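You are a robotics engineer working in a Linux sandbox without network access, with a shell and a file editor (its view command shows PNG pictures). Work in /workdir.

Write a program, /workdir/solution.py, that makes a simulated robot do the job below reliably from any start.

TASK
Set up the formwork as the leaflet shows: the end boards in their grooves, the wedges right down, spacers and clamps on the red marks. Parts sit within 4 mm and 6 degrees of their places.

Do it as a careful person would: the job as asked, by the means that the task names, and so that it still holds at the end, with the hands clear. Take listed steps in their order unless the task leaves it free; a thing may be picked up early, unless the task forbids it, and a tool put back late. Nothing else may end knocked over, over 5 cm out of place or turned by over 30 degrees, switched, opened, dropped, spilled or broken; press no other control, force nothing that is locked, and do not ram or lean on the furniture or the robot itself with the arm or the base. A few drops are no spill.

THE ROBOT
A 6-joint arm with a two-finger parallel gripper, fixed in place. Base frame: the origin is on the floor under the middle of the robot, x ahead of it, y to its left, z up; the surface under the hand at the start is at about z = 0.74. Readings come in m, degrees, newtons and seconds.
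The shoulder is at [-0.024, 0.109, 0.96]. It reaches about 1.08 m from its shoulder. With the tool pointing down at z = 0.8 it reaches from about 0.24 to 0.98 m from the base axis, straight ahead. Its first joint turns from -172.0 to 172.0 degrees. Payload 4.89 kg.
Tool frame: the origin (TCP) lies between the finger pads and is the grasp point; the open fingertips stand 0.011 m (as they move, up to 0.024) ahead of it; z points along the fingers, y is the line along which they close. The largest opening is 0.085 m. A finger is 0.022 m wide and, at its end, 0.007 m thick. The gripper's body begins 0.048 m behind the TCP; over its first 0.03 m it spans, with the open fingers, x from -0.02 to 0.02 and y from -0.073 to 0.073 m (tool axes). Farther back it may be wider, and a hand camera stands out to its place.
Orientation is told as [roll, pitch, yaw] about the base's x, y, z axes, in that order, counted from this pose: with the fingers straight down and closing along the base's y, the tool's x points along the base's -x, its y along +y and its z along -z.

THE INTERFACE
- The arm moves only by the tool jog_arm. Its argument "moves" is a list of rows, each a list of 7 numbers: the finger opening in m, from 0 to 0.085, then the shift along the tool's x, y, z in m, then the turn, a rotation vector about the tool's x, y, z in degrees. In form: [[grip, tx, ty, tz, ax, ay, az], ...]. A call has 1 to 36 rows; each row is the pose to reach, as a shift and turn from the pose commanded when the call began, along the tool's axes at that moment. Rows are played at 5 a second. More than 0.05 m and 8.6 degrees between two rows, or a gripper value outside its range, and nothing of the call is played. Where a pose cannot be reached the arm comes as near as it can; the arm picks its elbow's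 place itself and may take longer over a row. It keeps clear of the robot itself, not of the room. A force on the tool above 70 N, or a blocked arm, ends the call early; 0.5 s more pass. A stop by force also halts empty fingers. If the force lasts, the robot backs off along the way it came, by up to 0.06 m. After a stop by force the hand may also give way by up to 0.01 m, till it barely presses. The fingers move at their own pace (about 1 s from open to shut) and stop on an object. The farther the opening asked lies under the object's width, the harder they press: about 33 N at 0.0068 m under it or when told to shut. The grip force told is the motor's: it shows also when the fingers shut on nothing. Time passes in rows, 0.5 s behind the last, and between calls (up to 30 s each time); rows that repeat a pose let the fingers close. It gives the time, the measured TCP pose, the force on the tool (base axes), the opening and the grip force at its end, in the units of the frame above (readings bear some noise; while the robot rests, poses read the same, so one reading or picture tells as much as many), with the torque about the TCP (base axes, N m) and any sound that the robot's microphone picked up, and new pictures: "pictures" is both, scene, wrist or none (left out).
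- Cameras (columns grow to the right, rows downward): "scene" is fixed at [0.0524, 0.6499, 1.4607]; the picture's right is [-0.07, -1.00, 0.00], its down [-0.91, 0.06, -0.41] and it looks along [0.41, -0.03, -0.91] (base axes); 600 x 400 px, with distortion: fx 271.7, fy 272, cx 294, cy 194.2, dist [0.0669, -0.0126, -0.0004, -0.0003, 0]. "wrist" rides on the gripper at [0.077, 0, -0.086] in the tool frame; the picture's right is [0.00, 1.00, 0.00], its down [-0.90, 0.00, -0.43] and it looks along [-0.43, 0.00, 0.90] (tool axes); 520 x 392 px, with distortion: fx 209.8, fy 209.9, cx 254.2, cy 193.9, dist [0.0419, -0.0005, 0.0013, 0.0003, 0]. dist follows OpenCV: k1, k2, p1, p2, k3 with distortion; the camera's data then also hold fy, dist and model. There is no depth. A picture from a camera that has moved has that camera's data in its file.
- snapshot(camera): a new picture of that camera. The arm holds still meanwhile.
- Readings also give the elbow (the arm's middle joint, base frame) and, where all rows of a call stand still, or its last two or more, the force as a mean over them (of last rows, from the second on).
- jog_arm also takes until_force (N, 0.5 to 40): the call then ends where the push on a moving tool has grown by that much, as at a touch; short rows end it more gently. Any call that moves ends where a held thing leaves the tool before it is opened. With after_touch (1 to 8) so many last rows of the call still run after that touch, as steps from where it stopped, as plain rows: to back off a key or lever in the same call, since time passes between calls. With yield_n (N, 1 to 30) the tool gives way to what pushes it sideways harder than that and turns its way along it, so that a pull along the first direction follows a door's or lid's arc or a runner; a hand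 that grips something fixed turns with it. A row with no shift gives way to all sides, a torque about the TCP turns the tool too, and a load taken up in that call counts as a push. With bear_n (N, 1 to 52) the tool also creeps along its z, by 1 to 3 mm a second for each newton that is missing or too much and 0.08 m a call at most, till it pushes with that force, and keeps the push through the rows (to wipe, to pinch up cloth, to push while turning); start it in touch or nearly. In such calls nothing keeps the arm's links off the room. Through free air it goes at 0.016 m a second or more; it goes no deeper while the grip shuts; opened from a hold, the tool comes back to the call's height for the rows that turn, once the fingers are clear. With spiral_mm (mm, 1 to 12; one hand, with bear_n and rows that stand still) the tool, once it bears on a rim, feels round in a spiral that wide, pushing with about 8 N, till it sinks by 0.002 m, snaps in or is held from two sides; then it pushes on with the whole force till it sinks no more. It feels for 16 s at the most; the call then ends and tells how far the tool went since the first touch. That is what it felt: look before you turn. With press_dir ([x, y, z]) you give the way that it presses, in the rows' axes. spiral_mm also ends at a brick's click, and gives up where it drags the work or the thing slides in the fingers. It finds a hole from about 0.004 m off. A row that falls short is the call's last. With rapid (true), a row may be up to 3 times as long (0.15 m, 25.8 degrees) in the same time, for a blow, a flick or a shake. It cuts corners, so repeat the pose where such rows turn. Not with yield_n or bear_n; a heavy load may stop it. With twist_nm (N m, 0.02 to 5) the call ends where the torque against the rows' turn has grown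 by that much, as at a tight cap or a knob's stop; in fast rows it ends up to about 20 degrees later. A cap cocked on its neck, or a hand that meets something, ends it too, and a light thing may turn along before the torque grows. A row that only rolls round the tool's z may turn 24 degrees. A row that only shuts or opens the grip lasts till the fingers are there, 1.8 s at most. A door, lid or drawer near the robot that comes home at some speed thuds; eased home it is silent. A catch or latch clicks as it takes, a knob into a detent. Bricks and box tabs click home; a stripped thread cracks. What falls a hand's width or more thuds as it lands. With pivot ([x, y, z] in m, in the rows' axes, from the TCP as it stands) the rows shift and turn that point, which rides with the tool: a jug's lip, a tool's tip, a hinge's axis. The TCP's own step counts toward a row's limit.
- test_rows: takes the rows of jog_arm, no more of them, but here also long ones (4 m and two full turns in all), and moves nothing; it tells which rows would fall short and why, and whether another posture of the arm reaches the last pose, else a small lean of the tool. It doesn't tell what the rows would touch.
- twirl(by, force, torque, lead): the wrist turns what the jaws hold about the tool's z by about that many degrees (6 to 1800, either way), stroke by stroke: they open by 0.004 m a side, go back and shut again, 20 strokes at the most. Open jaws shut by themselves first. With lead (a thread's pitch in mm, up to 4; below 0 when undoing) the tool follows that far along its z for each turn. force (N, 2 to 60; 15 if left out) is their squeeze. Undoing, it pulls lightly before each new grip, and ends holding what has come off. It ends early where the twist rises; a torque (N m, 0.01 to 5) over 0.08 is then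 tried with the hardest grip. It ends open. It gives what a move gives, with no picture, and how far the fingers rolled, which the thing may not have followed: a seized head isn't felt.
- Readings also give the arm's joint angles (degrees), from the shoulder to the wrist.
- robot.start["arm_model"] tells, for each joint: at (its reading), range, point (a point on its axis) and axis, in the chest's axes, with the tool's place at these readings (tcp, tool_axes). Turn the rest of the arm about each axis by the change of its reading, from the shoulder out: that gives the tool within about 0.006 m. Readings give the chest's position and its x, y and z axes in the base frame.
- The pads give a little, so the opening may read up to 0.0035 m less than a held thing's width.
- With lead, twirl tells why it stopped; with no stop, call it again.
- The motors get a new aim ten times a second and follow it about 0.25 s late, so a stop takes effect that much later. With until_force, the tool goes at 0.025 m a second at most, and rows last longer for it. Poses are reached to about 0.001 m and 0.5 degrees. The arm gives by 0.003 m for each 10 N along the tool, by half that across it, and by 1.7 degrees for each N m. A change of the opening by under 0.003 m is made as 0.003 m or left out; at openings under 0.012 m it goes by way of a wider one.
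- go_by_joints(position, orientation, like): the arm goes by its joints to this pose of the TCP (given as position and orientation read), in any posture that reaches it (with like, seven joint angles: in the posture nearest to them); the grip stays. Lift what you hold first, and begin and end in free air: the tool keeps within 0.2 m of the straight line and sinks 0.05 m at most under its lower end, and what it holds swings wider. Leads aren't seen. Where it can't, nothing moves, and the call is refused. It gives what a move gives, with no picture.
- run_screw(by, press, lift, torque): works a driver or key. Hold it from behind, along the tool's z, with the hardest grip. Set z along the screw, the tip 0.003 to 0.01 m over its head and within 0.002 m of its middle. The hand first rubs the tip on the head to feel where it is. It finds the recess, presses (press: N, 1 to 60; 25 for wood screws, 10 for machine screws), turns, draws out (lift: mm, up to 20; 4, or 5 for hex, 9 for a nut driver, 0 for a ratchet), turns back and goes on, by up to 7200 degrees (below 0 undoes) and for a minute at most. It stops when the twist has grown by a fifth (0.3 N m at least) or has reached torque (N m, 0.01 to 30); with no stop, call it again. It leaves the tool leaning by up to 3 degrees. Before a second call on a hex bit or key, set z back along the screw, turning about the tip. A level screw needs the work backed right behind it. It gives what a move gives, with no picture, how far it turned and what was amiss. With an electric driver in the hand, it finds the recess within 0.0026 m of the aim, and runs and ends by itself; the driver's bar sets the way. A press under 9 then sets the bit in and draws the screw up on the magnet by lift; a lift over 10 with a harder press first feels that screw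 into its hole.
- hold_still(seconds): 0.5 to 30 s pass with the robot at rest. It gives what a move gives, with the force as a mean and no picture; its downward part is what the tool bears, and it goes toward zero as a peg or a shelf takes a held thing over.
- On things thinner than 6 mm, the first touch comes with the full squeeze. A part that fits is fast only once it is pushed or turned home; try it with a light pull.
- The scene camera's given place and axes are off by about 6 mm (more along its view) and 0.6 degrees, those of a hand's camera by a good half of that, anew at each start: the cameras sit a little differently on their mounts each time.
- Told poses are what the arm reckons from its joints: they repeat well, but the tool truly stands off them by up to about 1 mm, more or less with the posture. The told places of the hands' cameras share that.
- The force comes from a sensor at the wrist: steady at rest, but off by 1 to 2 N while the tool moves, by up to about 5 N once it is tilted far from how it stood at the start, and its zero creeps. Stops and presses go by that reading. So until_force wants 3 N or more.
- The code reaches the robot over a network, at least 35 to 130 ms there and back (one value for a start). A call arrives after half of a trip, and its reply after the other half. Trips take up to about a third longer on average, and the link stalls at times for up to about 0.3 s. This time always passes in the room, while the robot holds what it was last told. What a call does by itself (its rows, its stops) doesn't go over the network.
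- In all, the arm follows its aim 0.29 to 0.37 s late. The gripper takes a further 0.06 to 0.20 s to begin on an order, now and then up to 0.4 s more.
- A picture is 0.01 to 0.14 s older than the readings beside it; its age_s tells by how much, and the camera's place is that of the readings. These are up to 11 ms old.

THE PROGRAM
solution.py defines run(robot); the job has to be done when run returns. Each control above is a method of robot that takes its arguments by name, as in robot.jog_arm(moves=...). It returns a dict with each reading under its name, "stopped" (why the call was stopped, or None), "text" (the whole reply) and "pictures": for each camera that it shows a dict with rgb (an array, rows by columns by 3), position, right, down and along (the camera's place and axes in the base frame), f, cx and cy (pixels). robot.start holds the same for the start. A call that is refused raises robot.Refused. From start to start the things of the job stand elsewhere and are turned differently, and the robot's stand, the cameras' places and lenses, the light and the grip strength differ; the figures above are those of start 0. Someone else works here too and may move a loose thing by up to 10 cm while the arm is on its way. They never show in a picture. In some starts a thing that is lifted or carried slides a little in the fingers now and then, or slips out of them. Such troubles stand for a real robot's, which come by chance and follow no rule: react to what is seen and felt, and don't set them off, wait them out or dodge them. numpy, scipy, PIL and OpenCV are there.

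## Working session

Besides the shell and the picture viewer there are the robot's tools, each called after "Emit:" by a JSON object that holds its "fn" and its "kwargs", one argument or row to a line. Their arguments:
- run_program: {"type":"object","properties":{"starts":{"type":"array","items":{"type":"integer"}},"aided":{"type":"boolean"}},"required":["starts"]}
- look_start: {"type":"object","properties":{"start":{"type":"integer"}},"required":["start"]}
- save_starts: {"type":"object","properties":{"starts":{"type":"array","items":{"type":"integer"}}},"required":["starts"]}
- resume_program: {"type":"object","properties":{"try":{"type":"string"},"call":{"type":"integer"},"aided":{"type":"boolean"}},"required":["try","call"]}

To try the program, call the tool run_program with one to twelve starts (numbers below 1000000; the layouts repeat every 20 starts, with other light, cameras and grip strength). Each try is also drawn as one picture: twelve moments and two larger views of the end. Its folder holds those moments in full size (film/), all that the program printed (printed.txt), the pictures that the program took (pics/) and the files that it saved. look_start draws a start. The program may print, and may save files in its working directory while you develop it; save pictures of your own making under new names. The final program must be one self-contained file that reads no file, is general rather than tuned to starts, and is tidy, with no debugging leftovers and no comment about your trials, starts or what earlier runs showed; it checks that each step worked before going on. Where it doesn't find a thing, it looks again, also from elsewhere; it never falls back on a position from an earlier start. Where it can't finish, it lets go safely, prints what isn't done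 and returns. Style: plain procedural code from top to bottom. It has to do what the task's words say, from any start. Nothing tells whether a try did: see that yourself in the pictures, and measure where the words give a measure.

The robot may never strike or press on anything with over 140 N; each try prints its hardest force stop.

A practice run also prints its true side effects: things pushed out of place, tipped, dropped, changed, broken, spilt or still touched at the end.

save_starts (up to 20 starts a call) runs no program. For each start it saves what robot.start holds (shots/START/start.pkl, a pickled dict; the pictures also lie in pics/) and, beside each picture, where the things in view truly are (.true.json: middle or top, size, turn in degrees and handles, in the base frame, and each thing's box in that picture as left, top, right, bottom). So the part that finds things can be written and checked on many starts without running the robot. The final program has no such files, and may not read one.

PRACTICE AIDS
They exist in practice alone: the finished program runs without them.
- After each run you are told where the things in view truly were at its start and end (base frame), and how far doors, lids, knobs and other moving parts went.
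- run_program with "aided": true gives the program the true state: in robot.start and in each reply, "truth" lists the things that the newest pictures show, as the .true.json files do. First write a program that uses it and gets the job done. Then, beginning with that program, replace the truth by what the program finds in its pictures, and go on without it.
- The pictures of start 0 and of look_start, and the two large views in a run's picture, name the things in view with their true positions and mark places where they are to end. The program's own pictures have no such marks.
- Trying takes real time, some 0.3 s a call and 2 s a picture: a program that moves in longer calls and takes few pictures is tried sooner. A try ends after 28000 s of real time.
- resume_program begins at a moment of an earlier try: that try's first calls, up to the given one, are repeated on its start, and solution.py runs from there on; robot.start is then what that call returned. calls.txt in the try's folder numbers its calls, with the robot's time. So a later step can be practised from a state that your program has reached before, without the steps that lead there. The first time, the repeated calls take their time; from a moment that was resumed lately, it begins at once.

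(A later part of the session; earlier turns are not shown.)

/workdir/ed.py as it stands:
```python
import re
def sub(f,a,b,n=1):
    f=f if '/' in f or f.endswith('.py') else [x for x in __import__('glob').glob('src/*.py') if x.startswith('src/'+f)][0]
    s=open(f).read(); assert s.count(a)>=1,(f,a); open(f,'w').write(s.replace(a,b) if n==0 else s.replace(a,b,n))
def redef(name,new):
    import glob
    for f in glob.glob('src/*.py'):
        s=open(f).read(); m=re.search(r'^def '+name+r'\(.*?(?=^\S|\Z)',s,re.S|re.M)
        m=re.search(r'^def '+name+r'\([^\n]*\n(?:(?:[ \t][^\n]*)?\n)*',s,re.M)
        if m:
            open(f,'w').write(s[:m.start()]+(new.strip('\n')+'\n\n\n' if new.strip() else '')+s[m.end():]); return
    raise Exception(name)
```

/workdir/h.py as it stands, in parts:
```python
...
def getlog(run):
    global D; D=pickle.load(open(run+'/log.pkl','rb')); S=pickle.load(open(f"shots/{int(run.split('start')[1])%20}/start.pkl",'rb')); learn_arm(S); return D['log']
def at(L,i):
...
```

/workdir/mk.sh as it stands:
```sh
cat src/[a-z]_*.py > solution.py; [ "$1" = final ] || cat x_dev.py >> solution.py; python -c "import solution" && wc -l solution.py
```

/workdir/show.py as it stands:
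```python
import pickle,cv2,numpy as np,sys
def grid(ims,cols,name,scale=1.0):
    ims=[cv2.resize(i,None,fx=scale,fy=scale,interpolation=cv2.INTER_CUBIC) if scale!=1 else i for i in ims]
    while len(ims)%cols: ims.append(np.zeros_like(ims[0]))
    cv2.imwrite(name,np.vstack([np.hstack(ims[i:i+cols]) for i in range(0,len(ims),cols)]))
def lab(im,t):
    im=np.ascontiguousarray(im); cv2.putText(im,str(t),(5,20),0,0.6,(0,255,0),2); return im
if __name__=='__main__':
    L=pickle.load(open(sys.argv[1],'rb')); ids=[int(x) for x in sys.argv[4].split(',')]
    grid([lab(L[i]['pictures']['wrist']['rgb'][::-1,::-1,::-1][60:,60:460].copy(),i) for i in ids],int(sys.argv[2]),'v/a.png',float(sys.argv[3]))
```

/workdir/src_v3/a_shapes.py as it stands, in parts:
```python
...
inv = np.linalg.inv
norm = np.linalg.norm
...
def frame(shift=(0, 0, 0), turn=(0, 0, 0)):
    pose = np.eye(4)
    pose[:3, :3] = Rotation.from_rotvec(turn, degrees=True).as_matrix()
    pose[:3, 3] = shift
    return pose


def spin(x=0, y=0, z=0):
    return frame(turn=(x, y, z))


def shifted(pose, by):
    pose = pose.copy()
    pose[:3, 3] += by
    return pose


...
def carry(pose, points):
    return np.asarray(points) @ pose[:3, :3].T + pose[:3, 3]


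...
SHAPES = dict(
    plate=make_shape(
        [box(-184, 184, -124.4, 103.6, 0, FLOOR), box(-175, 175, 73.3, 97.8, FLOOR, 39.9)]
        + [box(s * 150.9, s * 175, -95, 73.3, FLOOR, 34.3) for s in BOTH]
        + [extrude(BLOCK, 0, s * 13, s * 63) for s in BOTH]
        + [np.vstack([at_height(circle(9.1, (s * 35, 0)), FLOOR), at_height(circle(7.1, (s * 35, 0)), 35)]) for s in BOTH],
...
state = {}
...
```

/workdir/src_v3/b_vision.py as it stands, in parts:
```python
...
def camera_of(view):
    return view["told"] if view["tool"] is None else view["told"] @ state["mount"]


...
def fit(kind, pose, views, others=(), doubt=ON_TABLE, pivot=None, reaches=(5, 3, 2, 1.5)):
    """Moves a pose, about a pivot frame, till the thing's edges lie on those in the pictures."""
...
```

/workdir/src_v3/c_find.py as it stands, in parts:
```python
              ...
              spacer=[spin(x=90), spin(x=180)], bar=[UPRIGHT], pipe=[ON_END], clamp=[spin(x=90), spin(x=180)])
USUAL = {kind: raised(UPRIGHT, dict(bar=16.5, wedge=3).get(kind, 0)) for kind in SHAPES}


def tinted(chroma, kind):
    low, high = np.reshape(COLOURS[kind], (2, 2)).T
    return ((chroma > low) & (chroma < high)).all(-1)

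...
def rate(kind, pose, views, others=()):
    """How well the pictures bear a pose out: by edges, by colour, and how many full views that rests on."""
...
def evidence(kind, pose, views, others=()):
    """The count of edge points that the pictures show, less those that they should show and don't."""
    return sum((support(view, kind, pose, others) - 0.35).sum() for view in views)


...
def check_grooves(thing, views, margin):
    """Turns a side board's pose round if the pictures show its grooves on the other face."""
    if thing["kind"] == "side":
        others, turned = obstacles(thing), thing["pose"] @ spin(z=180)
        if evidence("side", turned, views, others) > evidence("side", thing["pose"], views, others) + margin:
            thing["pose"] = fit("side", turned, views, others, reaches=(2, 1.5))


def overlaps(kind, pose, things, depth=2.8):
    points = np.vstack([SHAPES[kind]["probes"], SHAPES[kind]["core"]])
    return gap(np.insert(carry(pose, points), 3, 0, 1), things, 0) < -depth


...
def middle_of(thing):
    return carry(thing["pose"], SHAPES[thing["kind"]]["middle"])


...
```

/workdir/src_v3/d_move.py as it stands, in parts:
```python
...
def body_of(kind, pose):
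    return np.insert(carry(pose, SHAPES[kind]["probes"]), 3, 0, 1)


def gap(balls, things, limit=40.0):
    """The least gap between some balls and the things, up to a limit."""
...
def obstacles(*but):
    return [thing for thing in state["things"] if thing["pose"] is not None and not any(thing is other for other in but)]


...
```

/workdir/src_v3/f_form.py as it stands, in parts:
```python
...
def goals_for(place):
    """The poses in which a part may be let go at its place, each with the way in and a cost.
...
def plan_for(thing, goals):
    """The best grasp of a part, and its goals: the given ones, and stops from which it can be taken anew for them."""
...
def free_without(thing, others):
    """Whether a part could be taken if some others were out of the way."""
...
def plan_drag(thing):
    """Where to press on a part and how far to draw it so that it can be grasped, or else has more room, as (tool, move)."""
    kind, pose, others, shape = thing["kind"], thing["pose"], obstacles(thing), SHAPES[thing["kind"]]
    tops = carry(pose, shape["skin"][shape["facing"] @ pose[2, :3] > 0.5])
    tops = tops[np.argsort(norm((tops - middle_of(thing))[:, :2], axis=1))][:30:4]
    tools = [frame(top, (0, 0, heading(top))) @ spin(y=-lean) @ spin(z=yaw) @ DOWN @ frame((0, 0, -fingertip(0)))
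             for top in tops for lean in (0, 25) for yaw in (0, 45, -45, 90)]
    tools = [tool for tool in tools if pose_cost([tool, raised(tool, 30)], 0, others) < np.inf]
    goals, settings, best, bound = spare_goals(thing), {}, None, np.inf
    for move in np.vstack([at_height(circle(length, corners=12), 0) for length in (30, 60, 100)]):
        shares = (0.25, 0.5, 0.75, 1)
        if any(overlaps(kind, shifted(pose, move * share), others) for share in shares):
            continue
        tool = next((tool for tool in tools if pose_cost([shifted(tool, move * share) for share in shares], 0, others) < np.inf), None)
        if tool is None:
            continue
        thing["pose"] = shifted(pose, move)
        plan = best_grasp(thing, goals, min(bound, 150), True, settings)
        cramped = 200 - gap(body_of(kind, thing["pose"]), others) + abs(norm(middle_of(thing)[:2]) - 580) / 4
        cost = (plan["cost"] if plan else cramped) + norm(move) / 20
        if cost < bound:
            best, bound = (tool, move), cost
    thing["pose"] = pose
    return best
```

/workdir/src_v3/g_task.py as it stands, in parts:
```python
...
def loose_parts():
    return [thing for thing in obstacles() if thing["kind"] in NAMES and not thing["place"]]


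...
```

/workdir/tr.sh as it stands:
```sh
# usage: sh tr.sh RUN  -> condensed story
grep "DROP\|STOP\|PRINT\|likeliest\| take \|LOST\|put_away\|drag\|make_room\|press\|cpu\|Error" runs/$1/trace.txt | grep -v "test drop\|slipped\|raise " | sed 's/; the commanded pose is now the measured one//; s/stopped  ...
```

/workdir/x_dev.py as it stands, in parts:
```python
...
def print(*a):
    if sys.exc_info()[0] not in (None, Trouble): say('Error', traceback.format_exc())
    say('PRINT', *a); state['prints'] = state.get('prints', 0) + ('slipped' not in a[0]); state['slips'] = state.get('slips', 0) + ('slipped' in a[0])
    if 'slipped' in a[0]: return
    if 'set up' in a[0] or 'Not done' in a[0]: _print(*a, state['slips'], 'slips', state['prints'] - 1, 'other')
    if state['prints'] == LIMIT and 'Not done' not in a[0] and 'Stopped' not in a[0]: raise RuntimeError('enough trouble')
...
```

```bash
cd /workdir && sed -n 1,243p src/a_shapes.py
```

```text
"""Sets up the practice formwork in the order of the leaflet.

Parts are found by matching their edges in the hand camera's pictures. Lengths are in mm,
angles in degrees and poses are 4 x 4 frames in the robot's base frame. The plate's frame has
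its origin on the table between the pins, x along the side boards and y toward the back rail.
"""
from functools import cache
from itertools import permutations
from math import acos, asin, atan2, cos, degrees, hypot, sin

import cv2
import numpy as np
from scipy.spatial import ConvexHull
from scipy.spatial.transform import Rotation

inv = np.linalg.inv
norm = np.linalg.norm


class Trouble(Exception):
    """A step did not work out."""


# A picture that shows too little can also leave a fit without data.
FAILURES = (Trouble, ValueError, IndexError)


# ---------------------------------------------------------------- frames

def frame(shift=(0, 0, 0), turn=(0, 0, 0)):
    pose = np.eye(4)
    pose[:3, :3] = Rotation.from_rotvec(turn, degrees=True).as_matrix()
    pose[:3, 3] = shift
    return pose


def spin(x=0, y=0, z=0):
    return frame(turn=(x, y, z))


def shifted(pose, by):
    pose = pose.copy()
    pose[:3, 3] += by
    return pose


def raised(pose, by):
    return shifted(pose, (0, 0, by))


def carry(pose, points):
    return np.asarray(points) @ pose[:3, :3].T + pose[:3, 3]


def turn_of(pose):
    return Rotation.from_matrix(pose[:3, :3]).as_rotvec(degrees=True)


def is_near(pose, other, shift, turn):
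    return norm(pose[:3, 3] - other[:3, 3]) < shift and norm(turn_of(inv(pose) @ other)) < turn


def heading(vector):
    return np.degrees(np.arctan2(vector[1], vector[0]))


def wrap(angle):
    return (angle + 180) % 360 - 180


# ---------------------------------------------------------------- shapes

def extrude(profile, axis, start, end):
    profile = np.array(profile, float)
    return np.vstack([np.insert(profile, axis, start, 1), np.insert(profile, axis, end, 1)])


def box(x0, x1, y0, y1, z0, z1):
    return extrude([(x0, y0), (x1, y0), (x1, y1), (x0, y1)], 2, z0, z1)


def circle(radius, centre=(0, 0), corners=24):
    angle = np.arange(corners) * 2 * np.pi / corners
    return np.c_[np.cos(angle), np.sin(angle)] * radius + centre


def at_height(outline, z):
    return np.insert(np.array(outline, float), 2, z, 1)


def planes_of(corners):
    return np.unique(ConvexHull(corners).equations.round(6), axis=0)


def distance(points, solids):
    """How far each point lies outside the nearest of some convex solids (below 0: inside)."""
    return np.min([(points @ planes[:, :3].T + planes[:, 3]).max(-1) for planes in solids], axis=0)


def spread(start, end, step):
    count = max(1, int(norm(end - start) / step))
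    return start + (end - start) * ((np.arange(count) + 0.5) / count)[:, None]


def make_shape(pieces, marks=(), step=4.0):
    """Samples the edges and the skin of a body made of convex pieces and painted outlines."""
    solids = [planes_of(piece) for piece in pieces]
    edges, skin = [], []
    for piece in pieces:
        hull = ConvexHull(piece)
        for face, corners in enumerate(hull.simplices):
            normal = hull.equations[face, :3]
            a, b, c = piece[corners]
            for middle in spread(a, (b + c) / 2, 2 * step):
                share = norm(middle - a) / norm((b + c) / 2 - a)
                skin += [[*point, *normal] for point in spread(a + (b - a) * share, a + (c - a) * share, 2 * step)]
            for skipped, other in enumerate(hull.neighbors[face]):
                beyond = hull.equations[other, :3]
                if other < face or normal @ beyond > 0.999:
                    continue
                start, end = piece[np.delete(corners, skipped)]
                along = (end - start) / norm(end - start)
                points = spread(start, end, step)
                around = circle(0.4, corners=20) @ [[0.99, 0.14], [-0.14, 0.99]] @ [normal, np.cross(along, normal)]
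                buried = (distance(points[:, None] + around, solids) < 0).mean(1)
                if normal @ beyond > 0.9:
                    edges += [[*point, *along, *normal, *beyond] for point in points[buried < 0.55]]
                else:
                    edges += [[*point, *along, *[0] * 6] for point in points[(abs(buried - 0.5) > 0.08) & (buried < 0.9)]]
    for outline in marks:
        for start, end in zip(outline, np.roll(outline, -1, 0)):
            edges += [[*point, *(end - start) / norm(end - start), *[0] * 6] for point in spread(start, end, step)]
    edges, skin = np.array(edges), np.array(skin)
    skin = skin[distance(skin[:, :3] + 0.3 * skin[:, 3:], solids) > 0]
    corners = np.vstack(pieces)
    middle = (corners.min(0) + corners.max(0)) / 2
    return dict(step=step, solids=solids, pieces=pieces, corners=corners, middle=middle, half=corners.max(0) - middle,
                radius=norm(corners - middle, axis=1).max(), core=skin[::3, :3] - 4 * skin[::3, 3:],
                probes=np.vstack([corners, edges[::3, :3], skin[::6, :3]]),
                edge=edges[:, :3], along=edges[:, 3:6], flanks=edges[:, 6:].reshape(-1, 2, 3),
                skin=skin[:, :3], facing=skin[:, 3:])


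BOTH = (-1, 1)
FLOOR = 21.0
RIM = FLOOR + 70
MARKS = [at_height([(s * 72, -52), (s * 98, -52), (s * 98, 52), (s * 72, 52)], FLOOR + 0.3) for s in BOTH]
BLOCK = [(-83.6, FLOOR), (-88.0, 59), (-90.4, 61.2), (-108, 61.2), (-122.2, FLOOR)]
SHEET = np.array([(-210, -96, 2), (210, -96, 2), (210, 57, 265), (-210, 57, 265.0)])
UNDER_SHEET = planes_of(np.vstack([SHEET, SHEET * (1, 1, 0) - (0, 0, 20)]))
SHAPES = dict(
    plate=make_shape(
        [box(-184, 184, -124.4, 103.6, 0, FLOOR), box(-175, 175, 73.3, 97.8, FLOOR, 39.9)]
        + [box(s * 150.9, s * 175, -95, 73.3, FLOOR, 34.3) for s in BOTH]
        + [extrude(BLOCK, 0, s * 13, s * 63) for s in BOTH]
        + [np.vstack([at_height(circle(9.1, (s * 35, 0)), FLOOR), at_height(circle(7.1, (s * 35, 0)), 35)]) for s in BOTH],
        MARKS, 5),
    wall=make_shape([box(-700, 700, 450, 470, 0, 700)], step=100),
    leaflet=make_shape([np.vstack([SHEET, SHEET + (0, 4, -2)]), box(-210, 210, -92, 96, 0, 2)], step=10),
    stand=make_shape([box(-60, 60, -25, 25, 0, 6)] + [box(-60, 60, s * 7.4, s * 25, 6, 36) for s in BOTH]),
    rack=make_shape([box(-71, 71, -37, 37, 0, 4)] + [box(s * 59, s * 71, a, b, 4, 20) for s in BOTH
                                                     for a, b in ((-37, -26.7), (-13.3, 13.3), (26.7, 37))]),
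    side=make_shape(
        [box(-149.8, 149.8, -10.4, 4.4, 0, 69.8), box(-116.8, 116.8, 4.4, 10.4, 0, 69.8)]
        + [box(s * 133.2, s * 149.8, 4.4, 10.4, 0, 69.8) for s in BOTH],
        [np.array([(s * x, -10.4, 0), (s * x, 10.4, 0), (s * x, 10.4, 69.8), (s * x, -10.4, 69.8)])
         for s in BOTH for x in (72.6, 97.4)]),
    end=make_shape([box(-57.4, 57.4, -7.4, 7.4, 0, 69.5)], step=3),
    wedge=make_shape([extrude([(-5, 0), (5, 0), (10, 85), (-10, 85)], 0, -17.5, 17.5)], step=2.5),
    spacer=make_shape(
        [box(-51, 51, -11, 11, 0, 17), extrude([(-19.6, 17), (19.6, 17), (19.6, 24), (17.5, 27), (-17.5, 27), (-19.6, 24)], 1, -11, 11)]
        + [extrude([(s * 30.4, 17), (s * 51, 17), (s * 51, 27), (s * 32.5, 27), (s * 30.4, 24)], 1, -11, 11) for s in BOTH], step=2.5),
    bar=make_shape([extrude(circle(5.2, corners=16), 0, -107.5, 107.5)], step=3),
    pipe=make_shape([extrude(circle(12.5), 2, 0, 70)], [at_height(circle(9.5), z) for z in (0, 70)], 2.5),
    clamp=make_shape(
        [box(-80.9, 80.9, -9.9, 9.9, 30, 41.9)]
        + [extrude([(s * 80.9, 30), (s * 80.9, 0), (s * 76.2, 0), (s * 73.7, 6.5), (s * 73.7, 30)], 1, -9.9, 9.9) for s in BOTH],
        [at_height([(-79.7, -8.7), (79.7, -8.7), (79.7, 8.7), (-79.7, 8.7)], 42)], 3))

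# A pin may stand inside either end of a pipe.
SHAPES["pipe"].update({key: points[(norm(points[:, :2], axis=1) > 11) | (abs(points[:, 2] - 35) < 18)]
                       for key, points in SHAPES["pipe"].items() if key in ("core", "probes")})

# What the program knows as it goes: the robot, its last reply, the aim of the arm and of the
# fingers, the hand camera's correction, the pictures, the things and the one in the hand.
state = {}


# ---------------------------------------------------------------- the hand and the arm

CAMERA = np.array([77.0, 0, -86])


def fingertip(opening):
    """How far the fingertips stand ahead of the tool's origin."""
    return np.sqrt(57.5 ** 2 - (opening / 2 - 5.7) ** 2) - 33


def finger_links(opening):
    """One finger's links as (start, end, radius, half width), in the tool's y and z."""
    tip = np.array([opening / 2, fingertip(opening)])
    crank = np.radians(33) - np.arcsin((opening / 2 - 5.7) / 57.5)
    driver = np.array([30.6 + 31.7 * np.cos(crank), -83.5 + 31.7 * np.sin(crank)])
    joint, knuckle = tip + (7.5, -44.5), tip + (25.5, -51)
    inner = joint + (np.array([13.2, -77.5]) - joint) * 0.25
    return [(tip + (3.5, -3.5), tip + (3.5, -34), 3.5, 11), (tip + (8.5, -13), tip + (9.5, -40), 4.5, 7.5),
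            (joint, knuckle, 6, 7.5), (knuckle, driver, 6, 13.5), (joint, inner, 6, 15),
            (inner, np.array([13.2, -77.5]), 6, 19.5)]


def hand_pieces(opening):
    """Convex pieces that cover what the hand camera sees of the gripper, in the tool's frame."""
    pieces = [box(-30, 30, -30, 30, -110, -58)]
    for start, end, radius, half in finger_links(opening):
        profile = np.vstack([circle(radius * 1.1, start, 8), circle(radius * 1.1, end, 8)])
        pieces += [extrude(profile * (s, 1), 0, -half, half) for s in BOTH]
    tip = fingertip(opening)
    return pieces + [box(-11, 11, s * opening / 2, s * (opening / 2 + 7), tip - 37.5, tip) for s in BOTH]


@cache
def hand_balls(opening):
    """Balls (x, y, z, radius) that fill the fingers, the gripper's body and the camera."""
    balls = [(0, 0, -90, 38), (0, -35, -88, 22), (0, 35, -88, 22), (0, 0, -125, 42), (0, 0, -165, 44), (0, 0, -205, 48),
             (84, 0, -100, 28), (58, 0, -118, 20)]
    for start, end, radius, half in finger_links(opening):
        for y, z in np.linspace(start, end, int(norm(end - start) / (1.5 * radius)) + 2):
            balls += [(x, s * y, z, radius) for s in BOTH for x in np.linspace(radius - half, half - radius, int(half / radius) + 1)]
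    balls += [(x, s * (opening / 2 + y), fingertip(opening), 0) for s in BOTH for x in (-11, 0, 11) for y in (0, 7)]
    return np.array(balls)


def learn_arm(start):
    """Takes the arm's lengths from its model: a base joint, a planar arm and an offset wrist."""
    model = start["arm_model"]
    point = (np.array(model["point"]) + start["chest position"]) * 1000
    axis = np.array(model["axis"])
    tool = (np.array(model["tcp"]) + start["chest position"]) * 1000
    state["arm"] = dict(
        base=point[0], upper=norm(np.cross(point[3] - point[1], axis[1])), fore=norm(np.cross(point[4] - point[3], axis[1])),
        offset=(point[5] - point[0]) @ axis[1], wrist=norm(np.cross(point[6] - point[4], axis[1]) @ axis[6]),
        hand=(tool - point[5]) @ axis[6])
```

View /workdir/runs/017_start71/film.png

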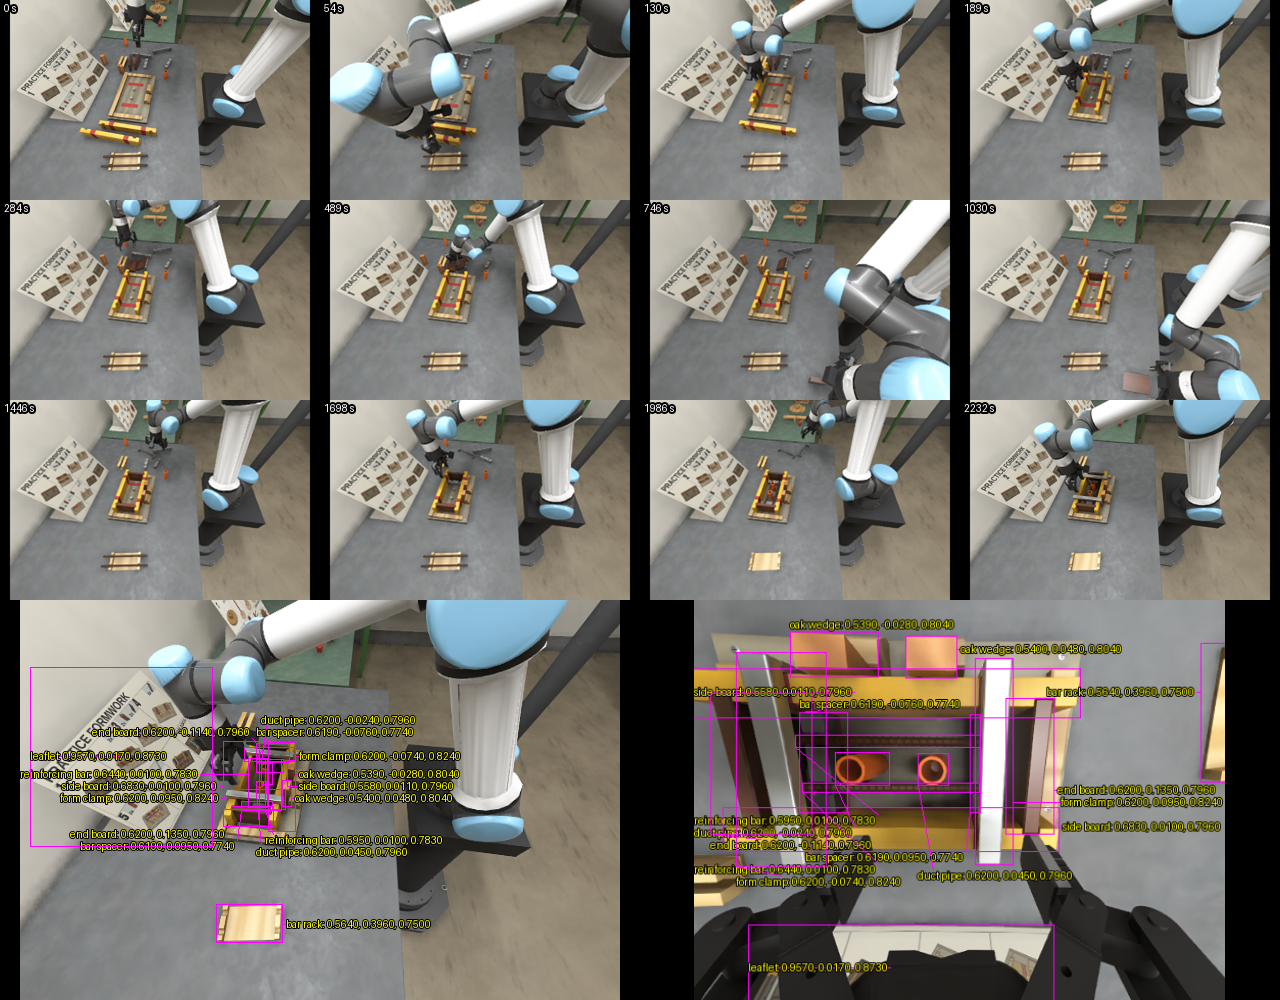

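```bash
cd /workdir && cat ovm.py; sed -n 140,183p runs/017_start71/trace.txt | grep -v "lined\|steer\|taken\|=== fill" | cut -c1-190 | head -12; python ovm.py 3 2 "(130,390,60,300)" 017/71:47,48,50,170,171,175
```

```text
exec(open('h.py').read())
T=[]; sc=float(sys.argv[2]); crop=eval(sys.argv[3])
for a in sys.argv[4:]:
    run,ids=a.split(':'); L=getlog('runs/'+run.replace('/','_start'))
    for i in ids.split(','):
        im=tile(L,abs(int(i)),sc,crop,not i.startswith('-')); cv2.putText(im,run,(60,18),0,0.5,(0,255,255),1); T.append(im)
grid(T,int(sys.argv[1]),'v/a.png')
[1621 c515 p177] hunt [ 294.  -218.9] ['spacer']
[1646 c525 p182]   likeliest 5 0.62 spacer [ 379.6 -182.9   13.3] up[-0.0, -0.0, 1.0]
[1681 c535 p187]   likeliest 5 0.64 spacer [ 379.9 -182.5   13.4] up[-0.0, -0.0, 1.0]
[1700 c539 p189]   inspect spacer ('spacer', 1) [-0.6 -1.4  0. ][-0.   0.   0.1]
[1700 c539 p189] take spacer [ 379.9 -182.5   13.4] up[-0.0, -0.0, 1.0] cost 4.8 grasp [-0.   0.  36.3] slant 0 22 38
[1736 c552 p192]   lower -0.1 [-0.2  0.  -0.1][ 0.1 -0.3 -0. ] [-0.4 -0.9  1.4]
[1744 c558 p194]   inspect spacer ('spacer', -1) [-0.7 -0.1  0. ][-0.   0.   0.3]
[1744 c558 p194] take bar [-366.1  -53.1   16.4] up[-0.0, -0.0, 1.0] cost 7.7 grasp [-0.   0.  21.5] slant 0 10.4 26.4
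[1781 c572 p197]   lower -0.9 [ 0.1  0.1 -0.9][0.1 0.  0. ] [ 0.4 -1.9  1.6]
[1792 c578 p199]   inspect bar ('bar', 1) [-0.3 -1.6  0. ][ 0.   0.  -0.1]
[1792 c578 p199] take bar [-406.2  -57.8   16.4] up[-0.0, -0.0, 1.0] cost 7.8 grasp [-0.   0.  21.5] slant 0 10.4 26.4
[1825 c591 p202]   lower -1.1 [ 0.2  0.1 -1.1][-0.1 -0.  -0.1] [-0.4 -1.4  2.8]
```

View /workdir/v/a.png

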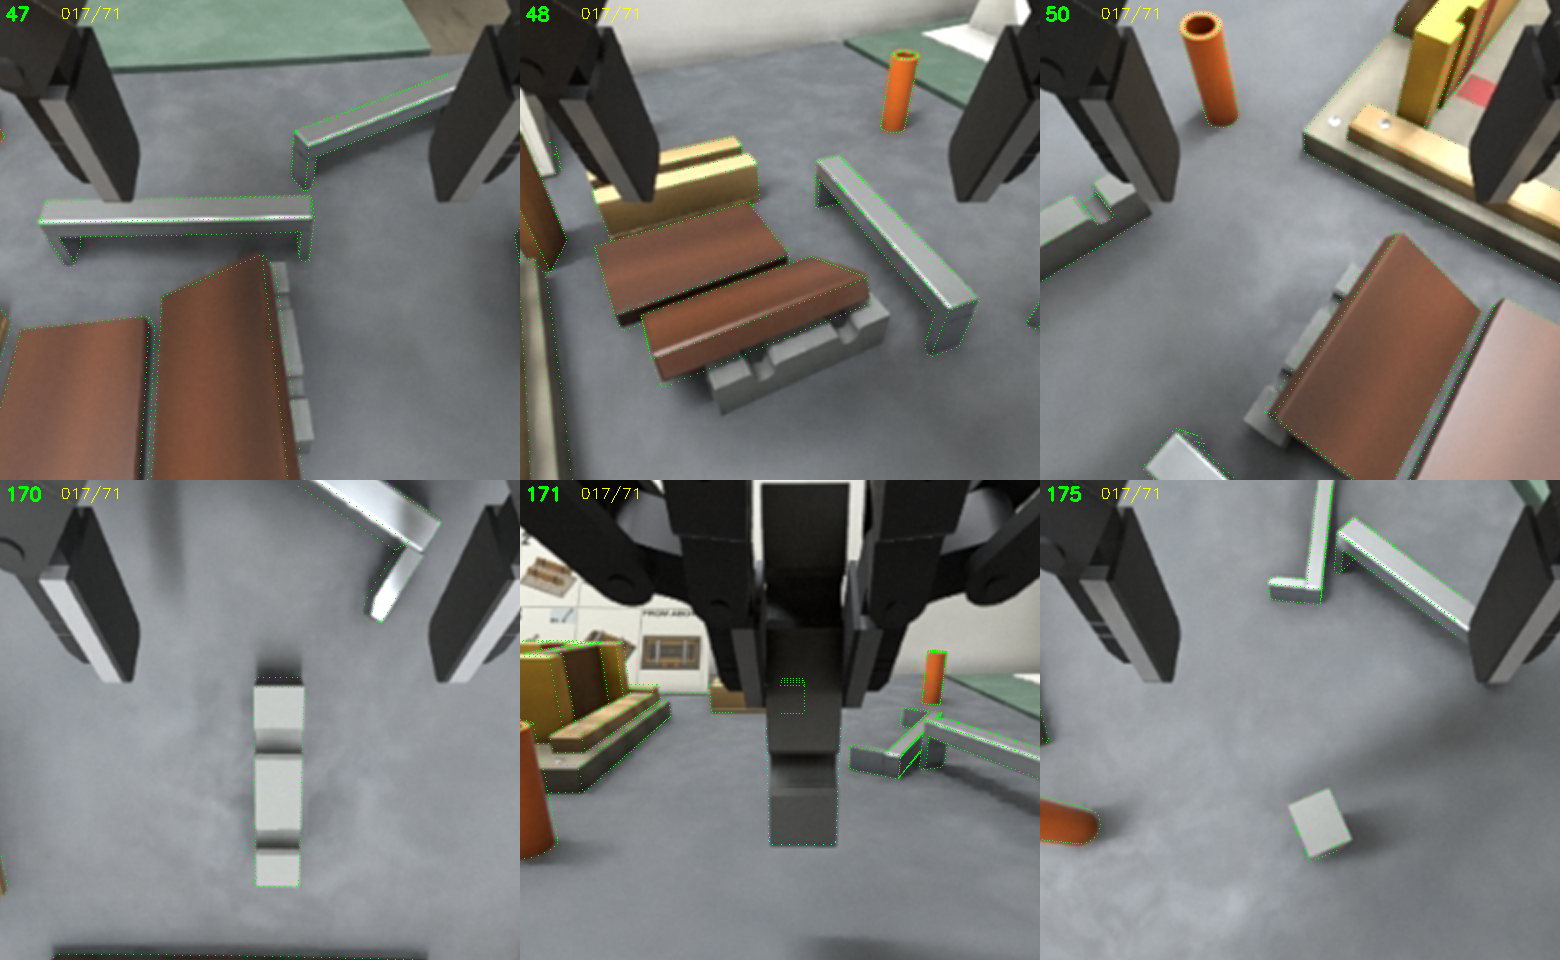

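```bash
cd /workdir && cat h.py; grep -n "check_grooves" src/*.py; ls runs | tr '\n' ' '; du -sh runs; df -h /workdir | tail -1
```

```text
import pickle,json,time,glob,sys
for f in sorted(glob.glob('src/[a-z]_*.py')): exec(compile(open(f).read(),f,'exec'))
from show import grid,lab
np.set_printoptions(precision=2,suppress=True,linewidth=160)
NAMES={'side board':('side',180),'end board':('end',90),'oak wedge':('wedge',0),'bar spacer':('spacer',0),'reinforcing bar':('bar',90),'duct pipe':('pipe',0),'form clamp':('clamp',90),'wedge stand':('stand',0),'bar rack':('rack',90),'leaflet':('leaflet',0)}
def tpose(t):
    k,dy=NAMES[t['name']]; c=np.array(t['centre'])*1000
    if k=='bar': return k,frame(c,(0,0,t['yaw']+dy))
    return k,frame((c[0],c[1],t['foot_top_z'][0]*1000),(0,0,t['yaw']+dy))
def truth_things(lists):
    out=[]
    for L in lists:
        for t in L or []:
            if t['name'] not in NAMES: continue
            k,T=tpose(t)
            if not any(o['kind']==k and norm(o['pose'][:2,3]-T[:2,3])<5 for o in out): out.append(dict(kind=k,pose=T,tilt=t['tilt'] if k!='bar' else 0,raw=t))
    return out
def load(run):
    D=pickle.load(open(run+'/log.pkl','rb'))
    n=int(run.split('start')[1])%20
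    state.update(mount=np.eye(4),balls={},table=740.,things=[],grip=85.)
    S=pickle.load(open(f'shots/{n}/start.pkl','rb')); learn_arm(S)
    V=[make_view(d['pic'],d['tool'],d['opening']) for d in D['log']]
    plate=dict(kind='plate',pose=D['plate']); calibrate(plate,V[:5])
    state['plate']=plate; state['table']=plate['pose'][2,3]
    return V,plate,truth_things([d['truth'] for d in D['log']])
def draw(view,things,col=(0,255,0),scale=2,im=None,occl=True):
    if im is None: im=cv2.resize(view['image'].astype(np.uint8)[...,::-1],None,fx=scale,fy=scale,interpolation=cv2.INTER_CUBIC)
    for t in things:
        if t['pose'] is None: continue
        _,px,_=edges_in(view,t['kind'],t['pose'],[o for o in things if o is not t and o['pose'] is not None] if occl else [])
        for p in (px+0.5)*scale-0.5: cv2.circle(im,tuple(int(round(x)) for x in p),0 if scale<3 else 1,col,-1)
    return im
RUNS=['runs/005_start15']+sorted(glob.glob('runs/006_*'))
def PL(n):
    p=pickle.load(open('plates.pkl','rb'))[n]; a=np.hstack([np.ravel(x) for x in p])
    return frame((a[1],a[2],740),(0,0,a[-1]))
def getlog(run):
    global D; D=pickle.load(open(run+'/log.pkl','rb')); S=pickle.load(open(f"shots/{int(run.split('start')[1])%20}/start.pkl",'rb')); learn_arm(S); return D['log']
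def at(L,i):
    e=L[i]
    state['mount']=e['mount']
    if 'bias' not in e:
        b=reading_bias([make_view(x['pic'],x['tool'],x['opening']) for x in L[:5]]); print('bias',b)
        for x in L: x['tool']=shifted(x['tool'],b); x['bias']=b
    state['bias']=e['bias']; state.update(mount=e['mount'],table=e['table'],things=[dict(t) for t in e['things']],tool=e['tool'],aim=e['tool'],opening=e['opening'],held=e['held'] and dict(e['held']),grip=e.get('grip',85))
    state['plate']=state['things'][0] if state['things'] else None
    return make_view(e['pic'],e['tool'],e['opening']) if e['camera']=='wrist' else make_view(e['pic'])
def tile(L,i,scale=2,crop=None,over=True,heldpose=None):
    v=at(L,i); im=cv2.resize(L[i]['pic']['rgb'][...,::-1],None,fx=scale,fy=scale,interpolation=cv2.INTER_CUBIC); h=state['held']
    if over:
        im=draw(v,[t for t in obstacles() if t['kind']!='wall'],scale=scale,im=im)
        if h: im=draw(v,[dict(kind=h['thing']['kind'],pose=state['tool']@(h['pose'] if heldpose is None else heldpose))],(255,255,0),scale,im)
    im=im[::-1,::-1]
    if crop: im=im[int(crop[2]*scale):int(crop[3]*scale),int(crop[0]*scale):int(crop[1]*scale)]
    return lab(im.copy(),i)
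src/c_find.py:135:def check_grooves(thing, views, margin):
src/c_find.py:200:            check_grooves(thing, facing(views, thing["kind"], thing["pose"]), 0)
src/c_find.py:223:        check_grooves(thing, near, 8)
src/g_task.py:94:        check_grooves(thing, close, 0)
src/g_task.py:150:    check_grooves(thing, views, 8)
002_start1 003_start4 004_start1 005_start15 006_start0 006_start12 006_start16 006_start3 006_start7 006_start9 007_start1 008_start1 009_start0 009_start1 009_start3 009_start9 010_start0 010_start12 010_start15 010_start16 010_start3 010_start9 011_start10 011_start12 011_start13 011_start15 011_start16 011_start2 011_start5 011_start7 012_start20 012_start21 012_start22 012_start24 012_start25 012_start26 012_start28 012_start31 012_start33 012_start34 012_start37 012_start38 013_start10 014_start13 015_start43 015_start46 015_start48 015_start49 015_start51 015_start54 015_start57 015_start59 016_start17 017_start60 017_start61 017_start62 017_start63 017_start64 017_start65 017_start66 017_start67 017_start68 017_start69 017_start70 017_start71 6.2G	runs
/dev/vda        252G  7.7G   74G  10% /
```

```bash
cd /workdir && cat > t31.py <<'E'
exec(open('h.py').read())
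for run in sys.argv[1:]:
    L=getlog(run); loose=[]; sets=[]
    for i,e in enumerate(L):
        if e['camera']!='wrist' or e['held'] or i<16: continue
        v=None
        for j,t in enumerate(e['things']):
            if t['kind']!='spacer' or t['pose'] is None: continue
            if norm(e['tool'][:3,3]-t['pose'][:3,3])>380: continue
            v=v or at(L,i); t=state['things'][j]; o=obstacles(t)
            if norm(camera_of(v)[:3,3]-t['pose'][:3,3])>350 or rate('spacer',t['pose'],[v],o)[2]<0.3: continue
            p=fit('spacer',t['pose'],[v],o,(2,2,.15,.02,.02,2),reaches=(4,3,2,1.5))
            m=frame(SHAPES['spacer']['middle']); q=p@m@spin(x=180)@inv(m)
            d=evidence('spacer',q,[v],o)-evidence('spacer',p,[v],o)
            (sets if t['place'] else loose).append((round(d),i))
    f=lambda a:(len(a),int(np.median([x[0] for x in a])),sorted(a)[::-1][:4]) if a else None
    print(run[5:],'loose',f(loose),'set',f(sets),flush=True)
E
export OMP_NUM_THREADS=1 OPENBLAS_NUM_THREADS=1; (python t31.py runs/017_start6[0-5] runs/012_start2* > /tmp/a.txt & python t31.py runs/017_start6[6-9] runs/017_start7* runs/015_* > /tmp/b.txt; wait; cat /tmp/a.txt /tmp/b.txt)
```

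```text
017_start60 loose (13, -32, [(-7, 31), (-19, 51), (-29, 46), (-31, 19)]) set (30, -45, [(11, 85), (-5, 84), (-8, 79), (-17, 55)])
017_start61 loose (13, -40, [(-21, 51), (-22, 46), (-23, 46), (-29, 26)]) set (31, -42, [(9, 85), (-5, 84), (-9, 79), (-12, 51)])
017_start62 loose (16, -39, [(-7, 56), (-19, 61), (-21, 74), (-23, 21)]) set (34, -42, [(17, 108), (-3, 107), (-7, 102), (-9, 77)])
017_start63 loose (14, -23, [(-15, 24), (-17, 29), (-19, 44), (-19, 19)]) set (30, -44, [(11, 85), (-14, 84), (-15, 79), (-15, 55)])
017_start64 loose (13, -27, [(-15, 60), (-18, 60), (-23, 40), (-24, 65)]) set (30, -40, [(9, 99), (8, 63), (-4, 98), (-11, 93)])
017_start65 loose (5, -24, [(-23, 46), (-24, 46), (-24, 31), (-26, 51)]) set (30, -38, [(4, 85), (-19, 49), (-20, 84), (-21, 79)])
012_start20 loose (13, -36, [(-17, 51), (-18, 31), (-30, 46), (-34, 49)]) set (46, -45, [(-15, 49), (-16, 55), (-17, 60), (-18, 54)])
012_start21 loose (13, -39, [(-18, 52), (-23, 47), (-25, 47), (-28, 27)]) set (46, -43, [(-13, 56), (-16, 55), (-19, 50), (-26, 61)])
012_start22 loose (17, -27, [(-10, 59), (-11, 26), (-13, 64), (-16, 59)]) set (47, -41, [(-10, 68), (-11, 67), (-17, 64), (-17, 62)])
012_start24 loose (12, -26, [(-16, 46), (-20, 46), (-23, 19), (-24, 51)]) set (46, -47, [(-11, 49), (-14, 55), (-17, 59), (-17, 54)])
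012_start25 loose (9, -21, [(-9, 17), (-14, 46), (-15, 41), (-20, 61)]) set (46, -44, [(-9, 64), (-11, 65), (-17, 59), (-23, 70)])
012_start26 loose (7, -39, [(-13, 51), (-20, 46), (-29, 31), (-39, 26)]) set (46, -45, [(-11, 54), (-12, 49), (-13, 55), (-18, 60)])
012_start28 loose (4, -42, [(-25, 58), (-36, 63), (-49, 38), (-50, 43)]) set (46, -45, [(0, 67), (-24, 66), (-31, 89), (-36, 72)])
017_start66 loose (8, -37, [(-21, 64), (-22, 46), (-24, 51), (-31, 31)]) set (37, -45, [(7, 111), (-5, 52), (-7, 110), (-7, 105)])
017_start67 loose (7, -16, [(-4, 20), (-8, 17), (-15, 36), (-16, 56)]) set (30, -41, [(12, 95), (-3, 65), (-9, 94), (-9, 89)])
017_start68 loose (4, -35, [(-22, 46), (-29, 51), (-42, 26), (-49, 31)]) set (30, -40, [(7, 85), (-10, 84), (-11, 79), (-12, 55)])
017_start69 loose (12, -32, [(-19, 51), (-25, 24), (-26, 19), (-28, 49)]) set (30, -43, [(12, 85), (-9, 84), (-10, 79), (-21, 55)])
017_start70 loose (22, -30, [(-22, 70), (-23, 41), (-23, 27), (-26, 75)]) set (30, -44, [(-2, 109), (-9, 108), (-10, 103), (-19, 84)])
017_start71 loose (44, 3, [(58, 152), (50, 160), (49, 159), (46, 165)]) set (37, -43, [(0, 248), (-4, 247), (-7, 204), (-11, 236)])
015_start43 loose (86, -27, [(29, 82), (27, 232), (-4, 61), (-5, 143)]) set None
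015_start46 loose (7, -44, [(-26, 74), (-31, 79), (-37, 50), (-44, 50)]) set (42, -38, [(9, 126), (-12, 125), (-17, 120), (-17, 91)])
015_start48 loose (11, -22, [(-5, 39), (-7, 101), (-19, 43), (-19, 38)]) set (30, -48, [(13, 196), (-6, 166), (-15, 195), (-17, 190)])
015_start49 loose (25, -24, [(3, 62), (-7, 61), (-8, 55), (-11, 67)]) set None
015_start51 loose (11, -34, [(-18, 88), (-23, 103), (-23, 98), (-29, 86)]) set (64, -40, [(53, 156), (53, 151), (39, 150), (31, 153)])
015_start54 loose (49, -29, [(7, 177), (1, 182), (-2, 92), (-4, 185)]) set (32, -45, [(12, 251), (-7, 250), (-9, 245), (-22, 215)])
015_start57 loose (26, -26, [(6, 103), (-10, 76), (-13, 125), (-16, 127)]) set None
015_start59 loose (6, -38, [(-19, 77), (-21, 72), (-30, 57), (-47, 52)]) set (57, -41, [(7, 147), (-5, 92), (-11, 146), (-11, 141)])
```

```bash
cd /workdir && sh tr.sh 015_start51 | sed -n 1,80p | cut -c1-120 | awk '/p1[2-7][0-9]\]/' ; python ovm.py 3 2 "(130,390,60,300)" 015/51:150,151,156 015/43:82,232 017/64:63
```

```text
[1044 p124] likeliest 5 0.76 pipe [48 14 59] up[0.34, -0.39, 0.85]
[1083 p129] likeliest 5 0.80 pipe [48 14 58] up[0.38, 0.36, -0.85]
[1098 p131] take pipe [48 13 58] up[0.38, 0.36, -0.85] cost 3 slant 20 25 41
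[1241 p147] DROP clamp 0.0
[1278 p152] likeliest 5 0.85 clamp [-85 -0 82] up[0.0, 0.0, 1]
[1323 p157] likeliest 5 0.85 clamp [-85 -0 82. ] up[-0.0, 0.0, 1]
[1347 p159] PRINT The formwork is set up.
[1347 p159] cpu 319 wall jog/snap [1380. 217.]
```

View /workdir/v/a.png

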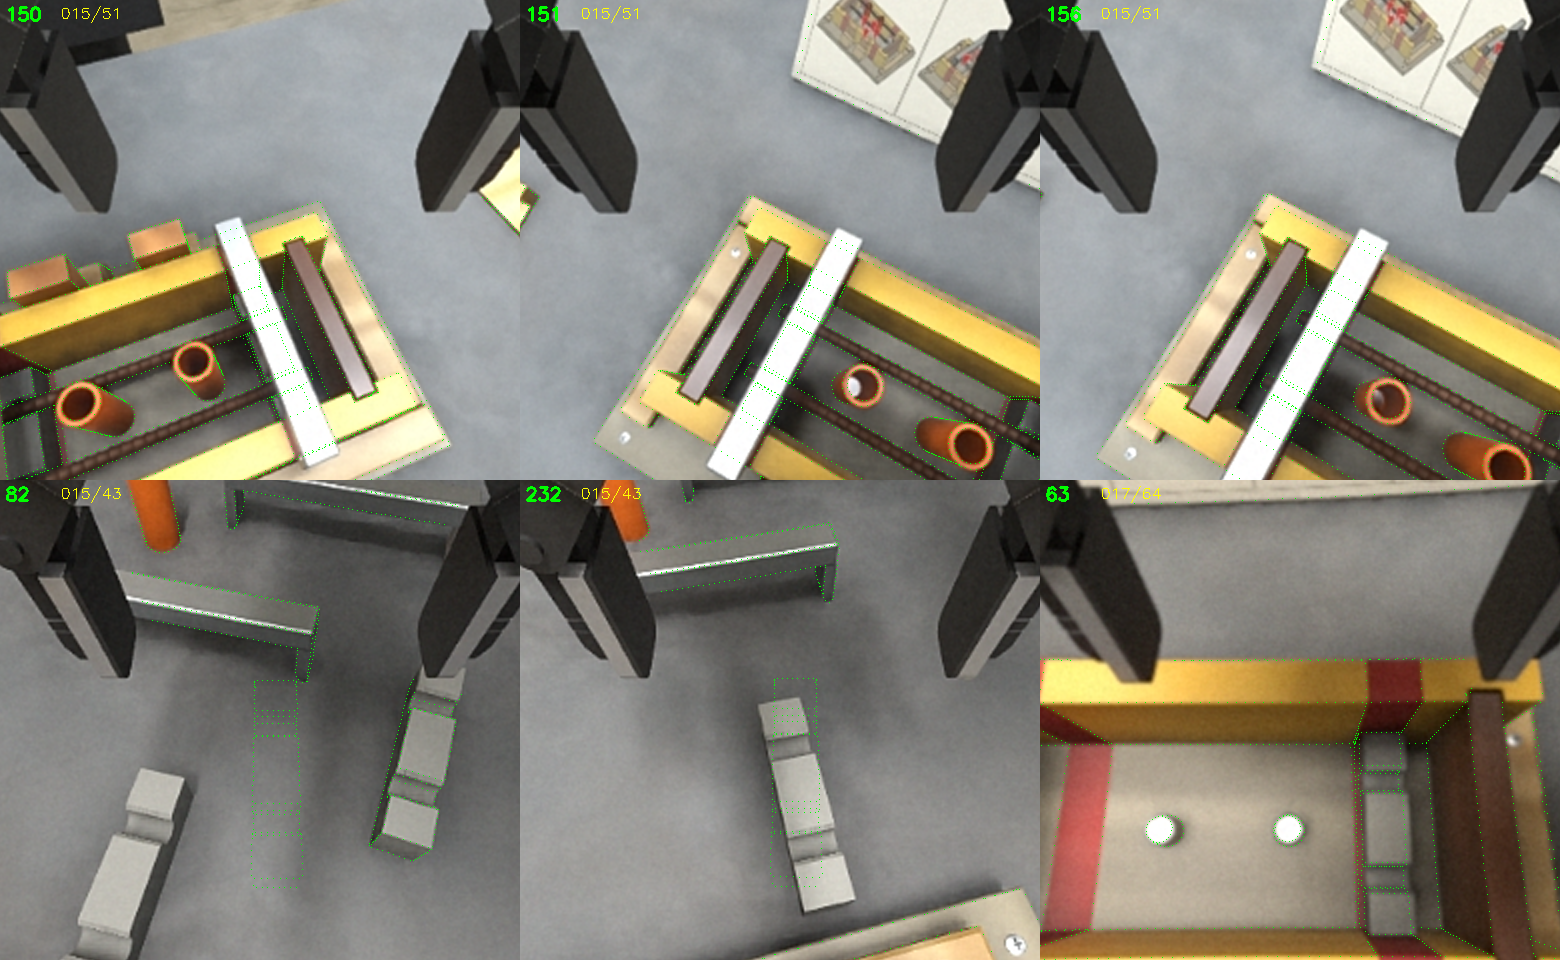

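```bash
cd /workdir && python - <<'E'
from ed import *
redef('check_grooves','''
def check_flip(thing, views, margin):
    """Turns a part's pose over if the pictures show its grooves or notches on the other face."""
    kind = thing["kind"]
    if kind in FLIPS:
        others, turned = obstacles(thing), thing["pose"] @ FLIPS[kind]
        if evidence(kind, turned, views, others) > evidence(kind, thing["pose"], views, others) + margin:
            thing["pose"] = fit(kind, turned, views, others, reaches=(2, 1.5))
''')
sub('c_find','check_grooves','check_flip',0)
sub('g','''    check_grooves(thing, views, 8)
''','''    if kind == "side":
        check_flip(thing, views, 8)
''')
sub('g','check_grooves','check_flip',0)
sub('c_find','''for kind in SHAPES}

''','''for kind in SHAPES}

# The half turns that keep a part's outline and move only its grooves or notches.
FLIPS = dict(side=spin(z=180), spacer=frame((0, 0, 27), (180, 0, 0)))

''')
sub('f','''        cost = (plan["cost"] if plan else cramped) + norm(move) / 20
''','''        swept = [dict(kind=kind, pose=shifted(pose, move * share)) for share in shares]
        shoves = any(overlaps(other["kind"], other["pose"], swept) for other in others)
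        cost = (plan["cost"] if plan else cramped) + norm(move) / 20 + 30 * shoves
''')
E
sh mk.sh; cat t25.py; cat t22.py
```

```text
2004 solution.py
exec(open('h.py').read())
NAMES=dict(side="side board", end="end board", wedge="wedge", spacer="spacer", bar="bar", pipe="pipe", clamp="clamp")
def move_part(parts,goals):
    p=[plan_for(t,goals)[0] for t in parts]; ok=any(p)
    print('   move',parts[0]['kind'],parts[0]['place'],ok); return ok
def drag(t,tool,m): print('   drag',m,slant(tool))
for r in sys.argv[1:]:
    L=getlog('runs/'+r); at(L,len(L)-1); state['things']=D['things']; state['plate']=D['things'][0]
    for t in loose_parts():
        if abs(t['pose'][2,2])<.9 or on_plate(t):
            t0=time.time(); ok=best_grasp(t,spare_goals(t),150,True)
            print(r,t['kind'],carry(inv(state['plate']['pose']),middle_of(t)),bool(ok),on_plate(t))
            if not ok: print(make_room(t),f'{time.time()-t0:.0f}s'); t0=time.time(); p=plan_drag(t); print('   dragplan',p and p[1],f'{time.time()-t0:.0f}s')
exec(open('h.py').read())
def rep(run,end,n=5,drop=None):
    L=getlog('runs/'+run); V=[at(L,i) for i in range(end-n,end)]
    s=carry(camera_of(V[0]),(0,0,0)); 
    # spot = common look-at point
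    A=sum(np.eye(3)-np.outer(d,d) for d in [v['tool'][:3,:3]@(-.26,0,.966) for v in V]); b=sum((np.eye(3)-np.outer(d,d))@camera_of(v)[:3,3] for v in V for d in [v['tool'][:3,:3]@(-.26,0,.966)])
    spot=np.linalg.solve(A,b); t0=time.time(); w,k,p=likeliest(V,spot)
    pl=inv(state['plate']['pose']); print(run,end,'%.2f'%w,k,k and (carry(pl@p,SHAPES[k]['middle']).round(1),(pl@p)[2,:3].round(2)),f'{time.time()-t0:.0f}s',
      'truth',[(carry(pl,np.array(t['centre'])*1000).round(),t['tilt']) for t in L[end-1]['truth'] or [] if k and NAMES_.get(t['name'],[0])[0]==k and norm(np.array(t['centre'])*1000-spot)<150],flush=True)
NAMES_=NAMES; NAMES=dict(side="side board", end="end board", wedge="wedge", spacer="spacer", bar="bar", pipe="pipe", clamp="clamp")
if __name__=='__main__':
    for a in sys.argv[1:]:
        r,e=a.split(':'); [rep(r.replace('/','_start'),int(x)) for x in e.split(',')]
```

```bash
cd /workdir && cat > t32.py <<'E'
exec(open('h.py').read())
NAMES=dict(side="side board", end="end board", wedge="wedge", spacer="spacer", bar="bar", pipe="pipe", clamp="clamp")
L=getlog('runs/017_start71'); V=[at(L,i) for i in range(47,52)]; at(L,53)
pl=inv(state['plate']['pose'])
for t in loose_parts():
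    if t['kind']=='spacer':
        print(carry(pl,middle_of(t)),t['pose'][2,2]); check_flip(t,V,0); print('  ->',carry(pl,middle_of(t)),t['pose'][2,2])
for t in loose_parts():
    if t['kind']=='end':
        t0=time.time(); p=plan_drag(t); print(carry(pl,middle_of(t)),p and pl[:3,:3]@p[1],time.time()-t0, bool(plan_for(t,goals_for(('end',1)))[0]))
        body=body_of('end',t['pose']); print([(o['kind'],round(gap(body,[o],70)),free_without(t,[o])) for o in obstacles(t) if gap(body,[o],70)<70])
E
python t32.py
```

```text
[ 331.21 -204.2    13.58] 0.9999999408974194
  -> [ 331.21 -204.2    13.58] 0.9999999408974194
[306.02 -31.75  13.16] -0.9998832067435395
  -> [306.08 -31.78  13.19] 0.9998832466740433
[277.23  73.78   7.27] [-30.     0.11   0.  ] 3.4913742542266846 False
[('plate', 35, False), ('stand', 15, False), ('side', 69, False), ('end', 5, False), ('wedge', 30, False), ('spacer', 59, False), ('clamp', 49, False)]
[291.73  -1.    23.07] [-30.     0.11   0.  ] 0.7874674797058105 False
[('plate', 50, False), ('end', 6, True), ('spacer', 0, True), ('clamp', 29, False)]
```

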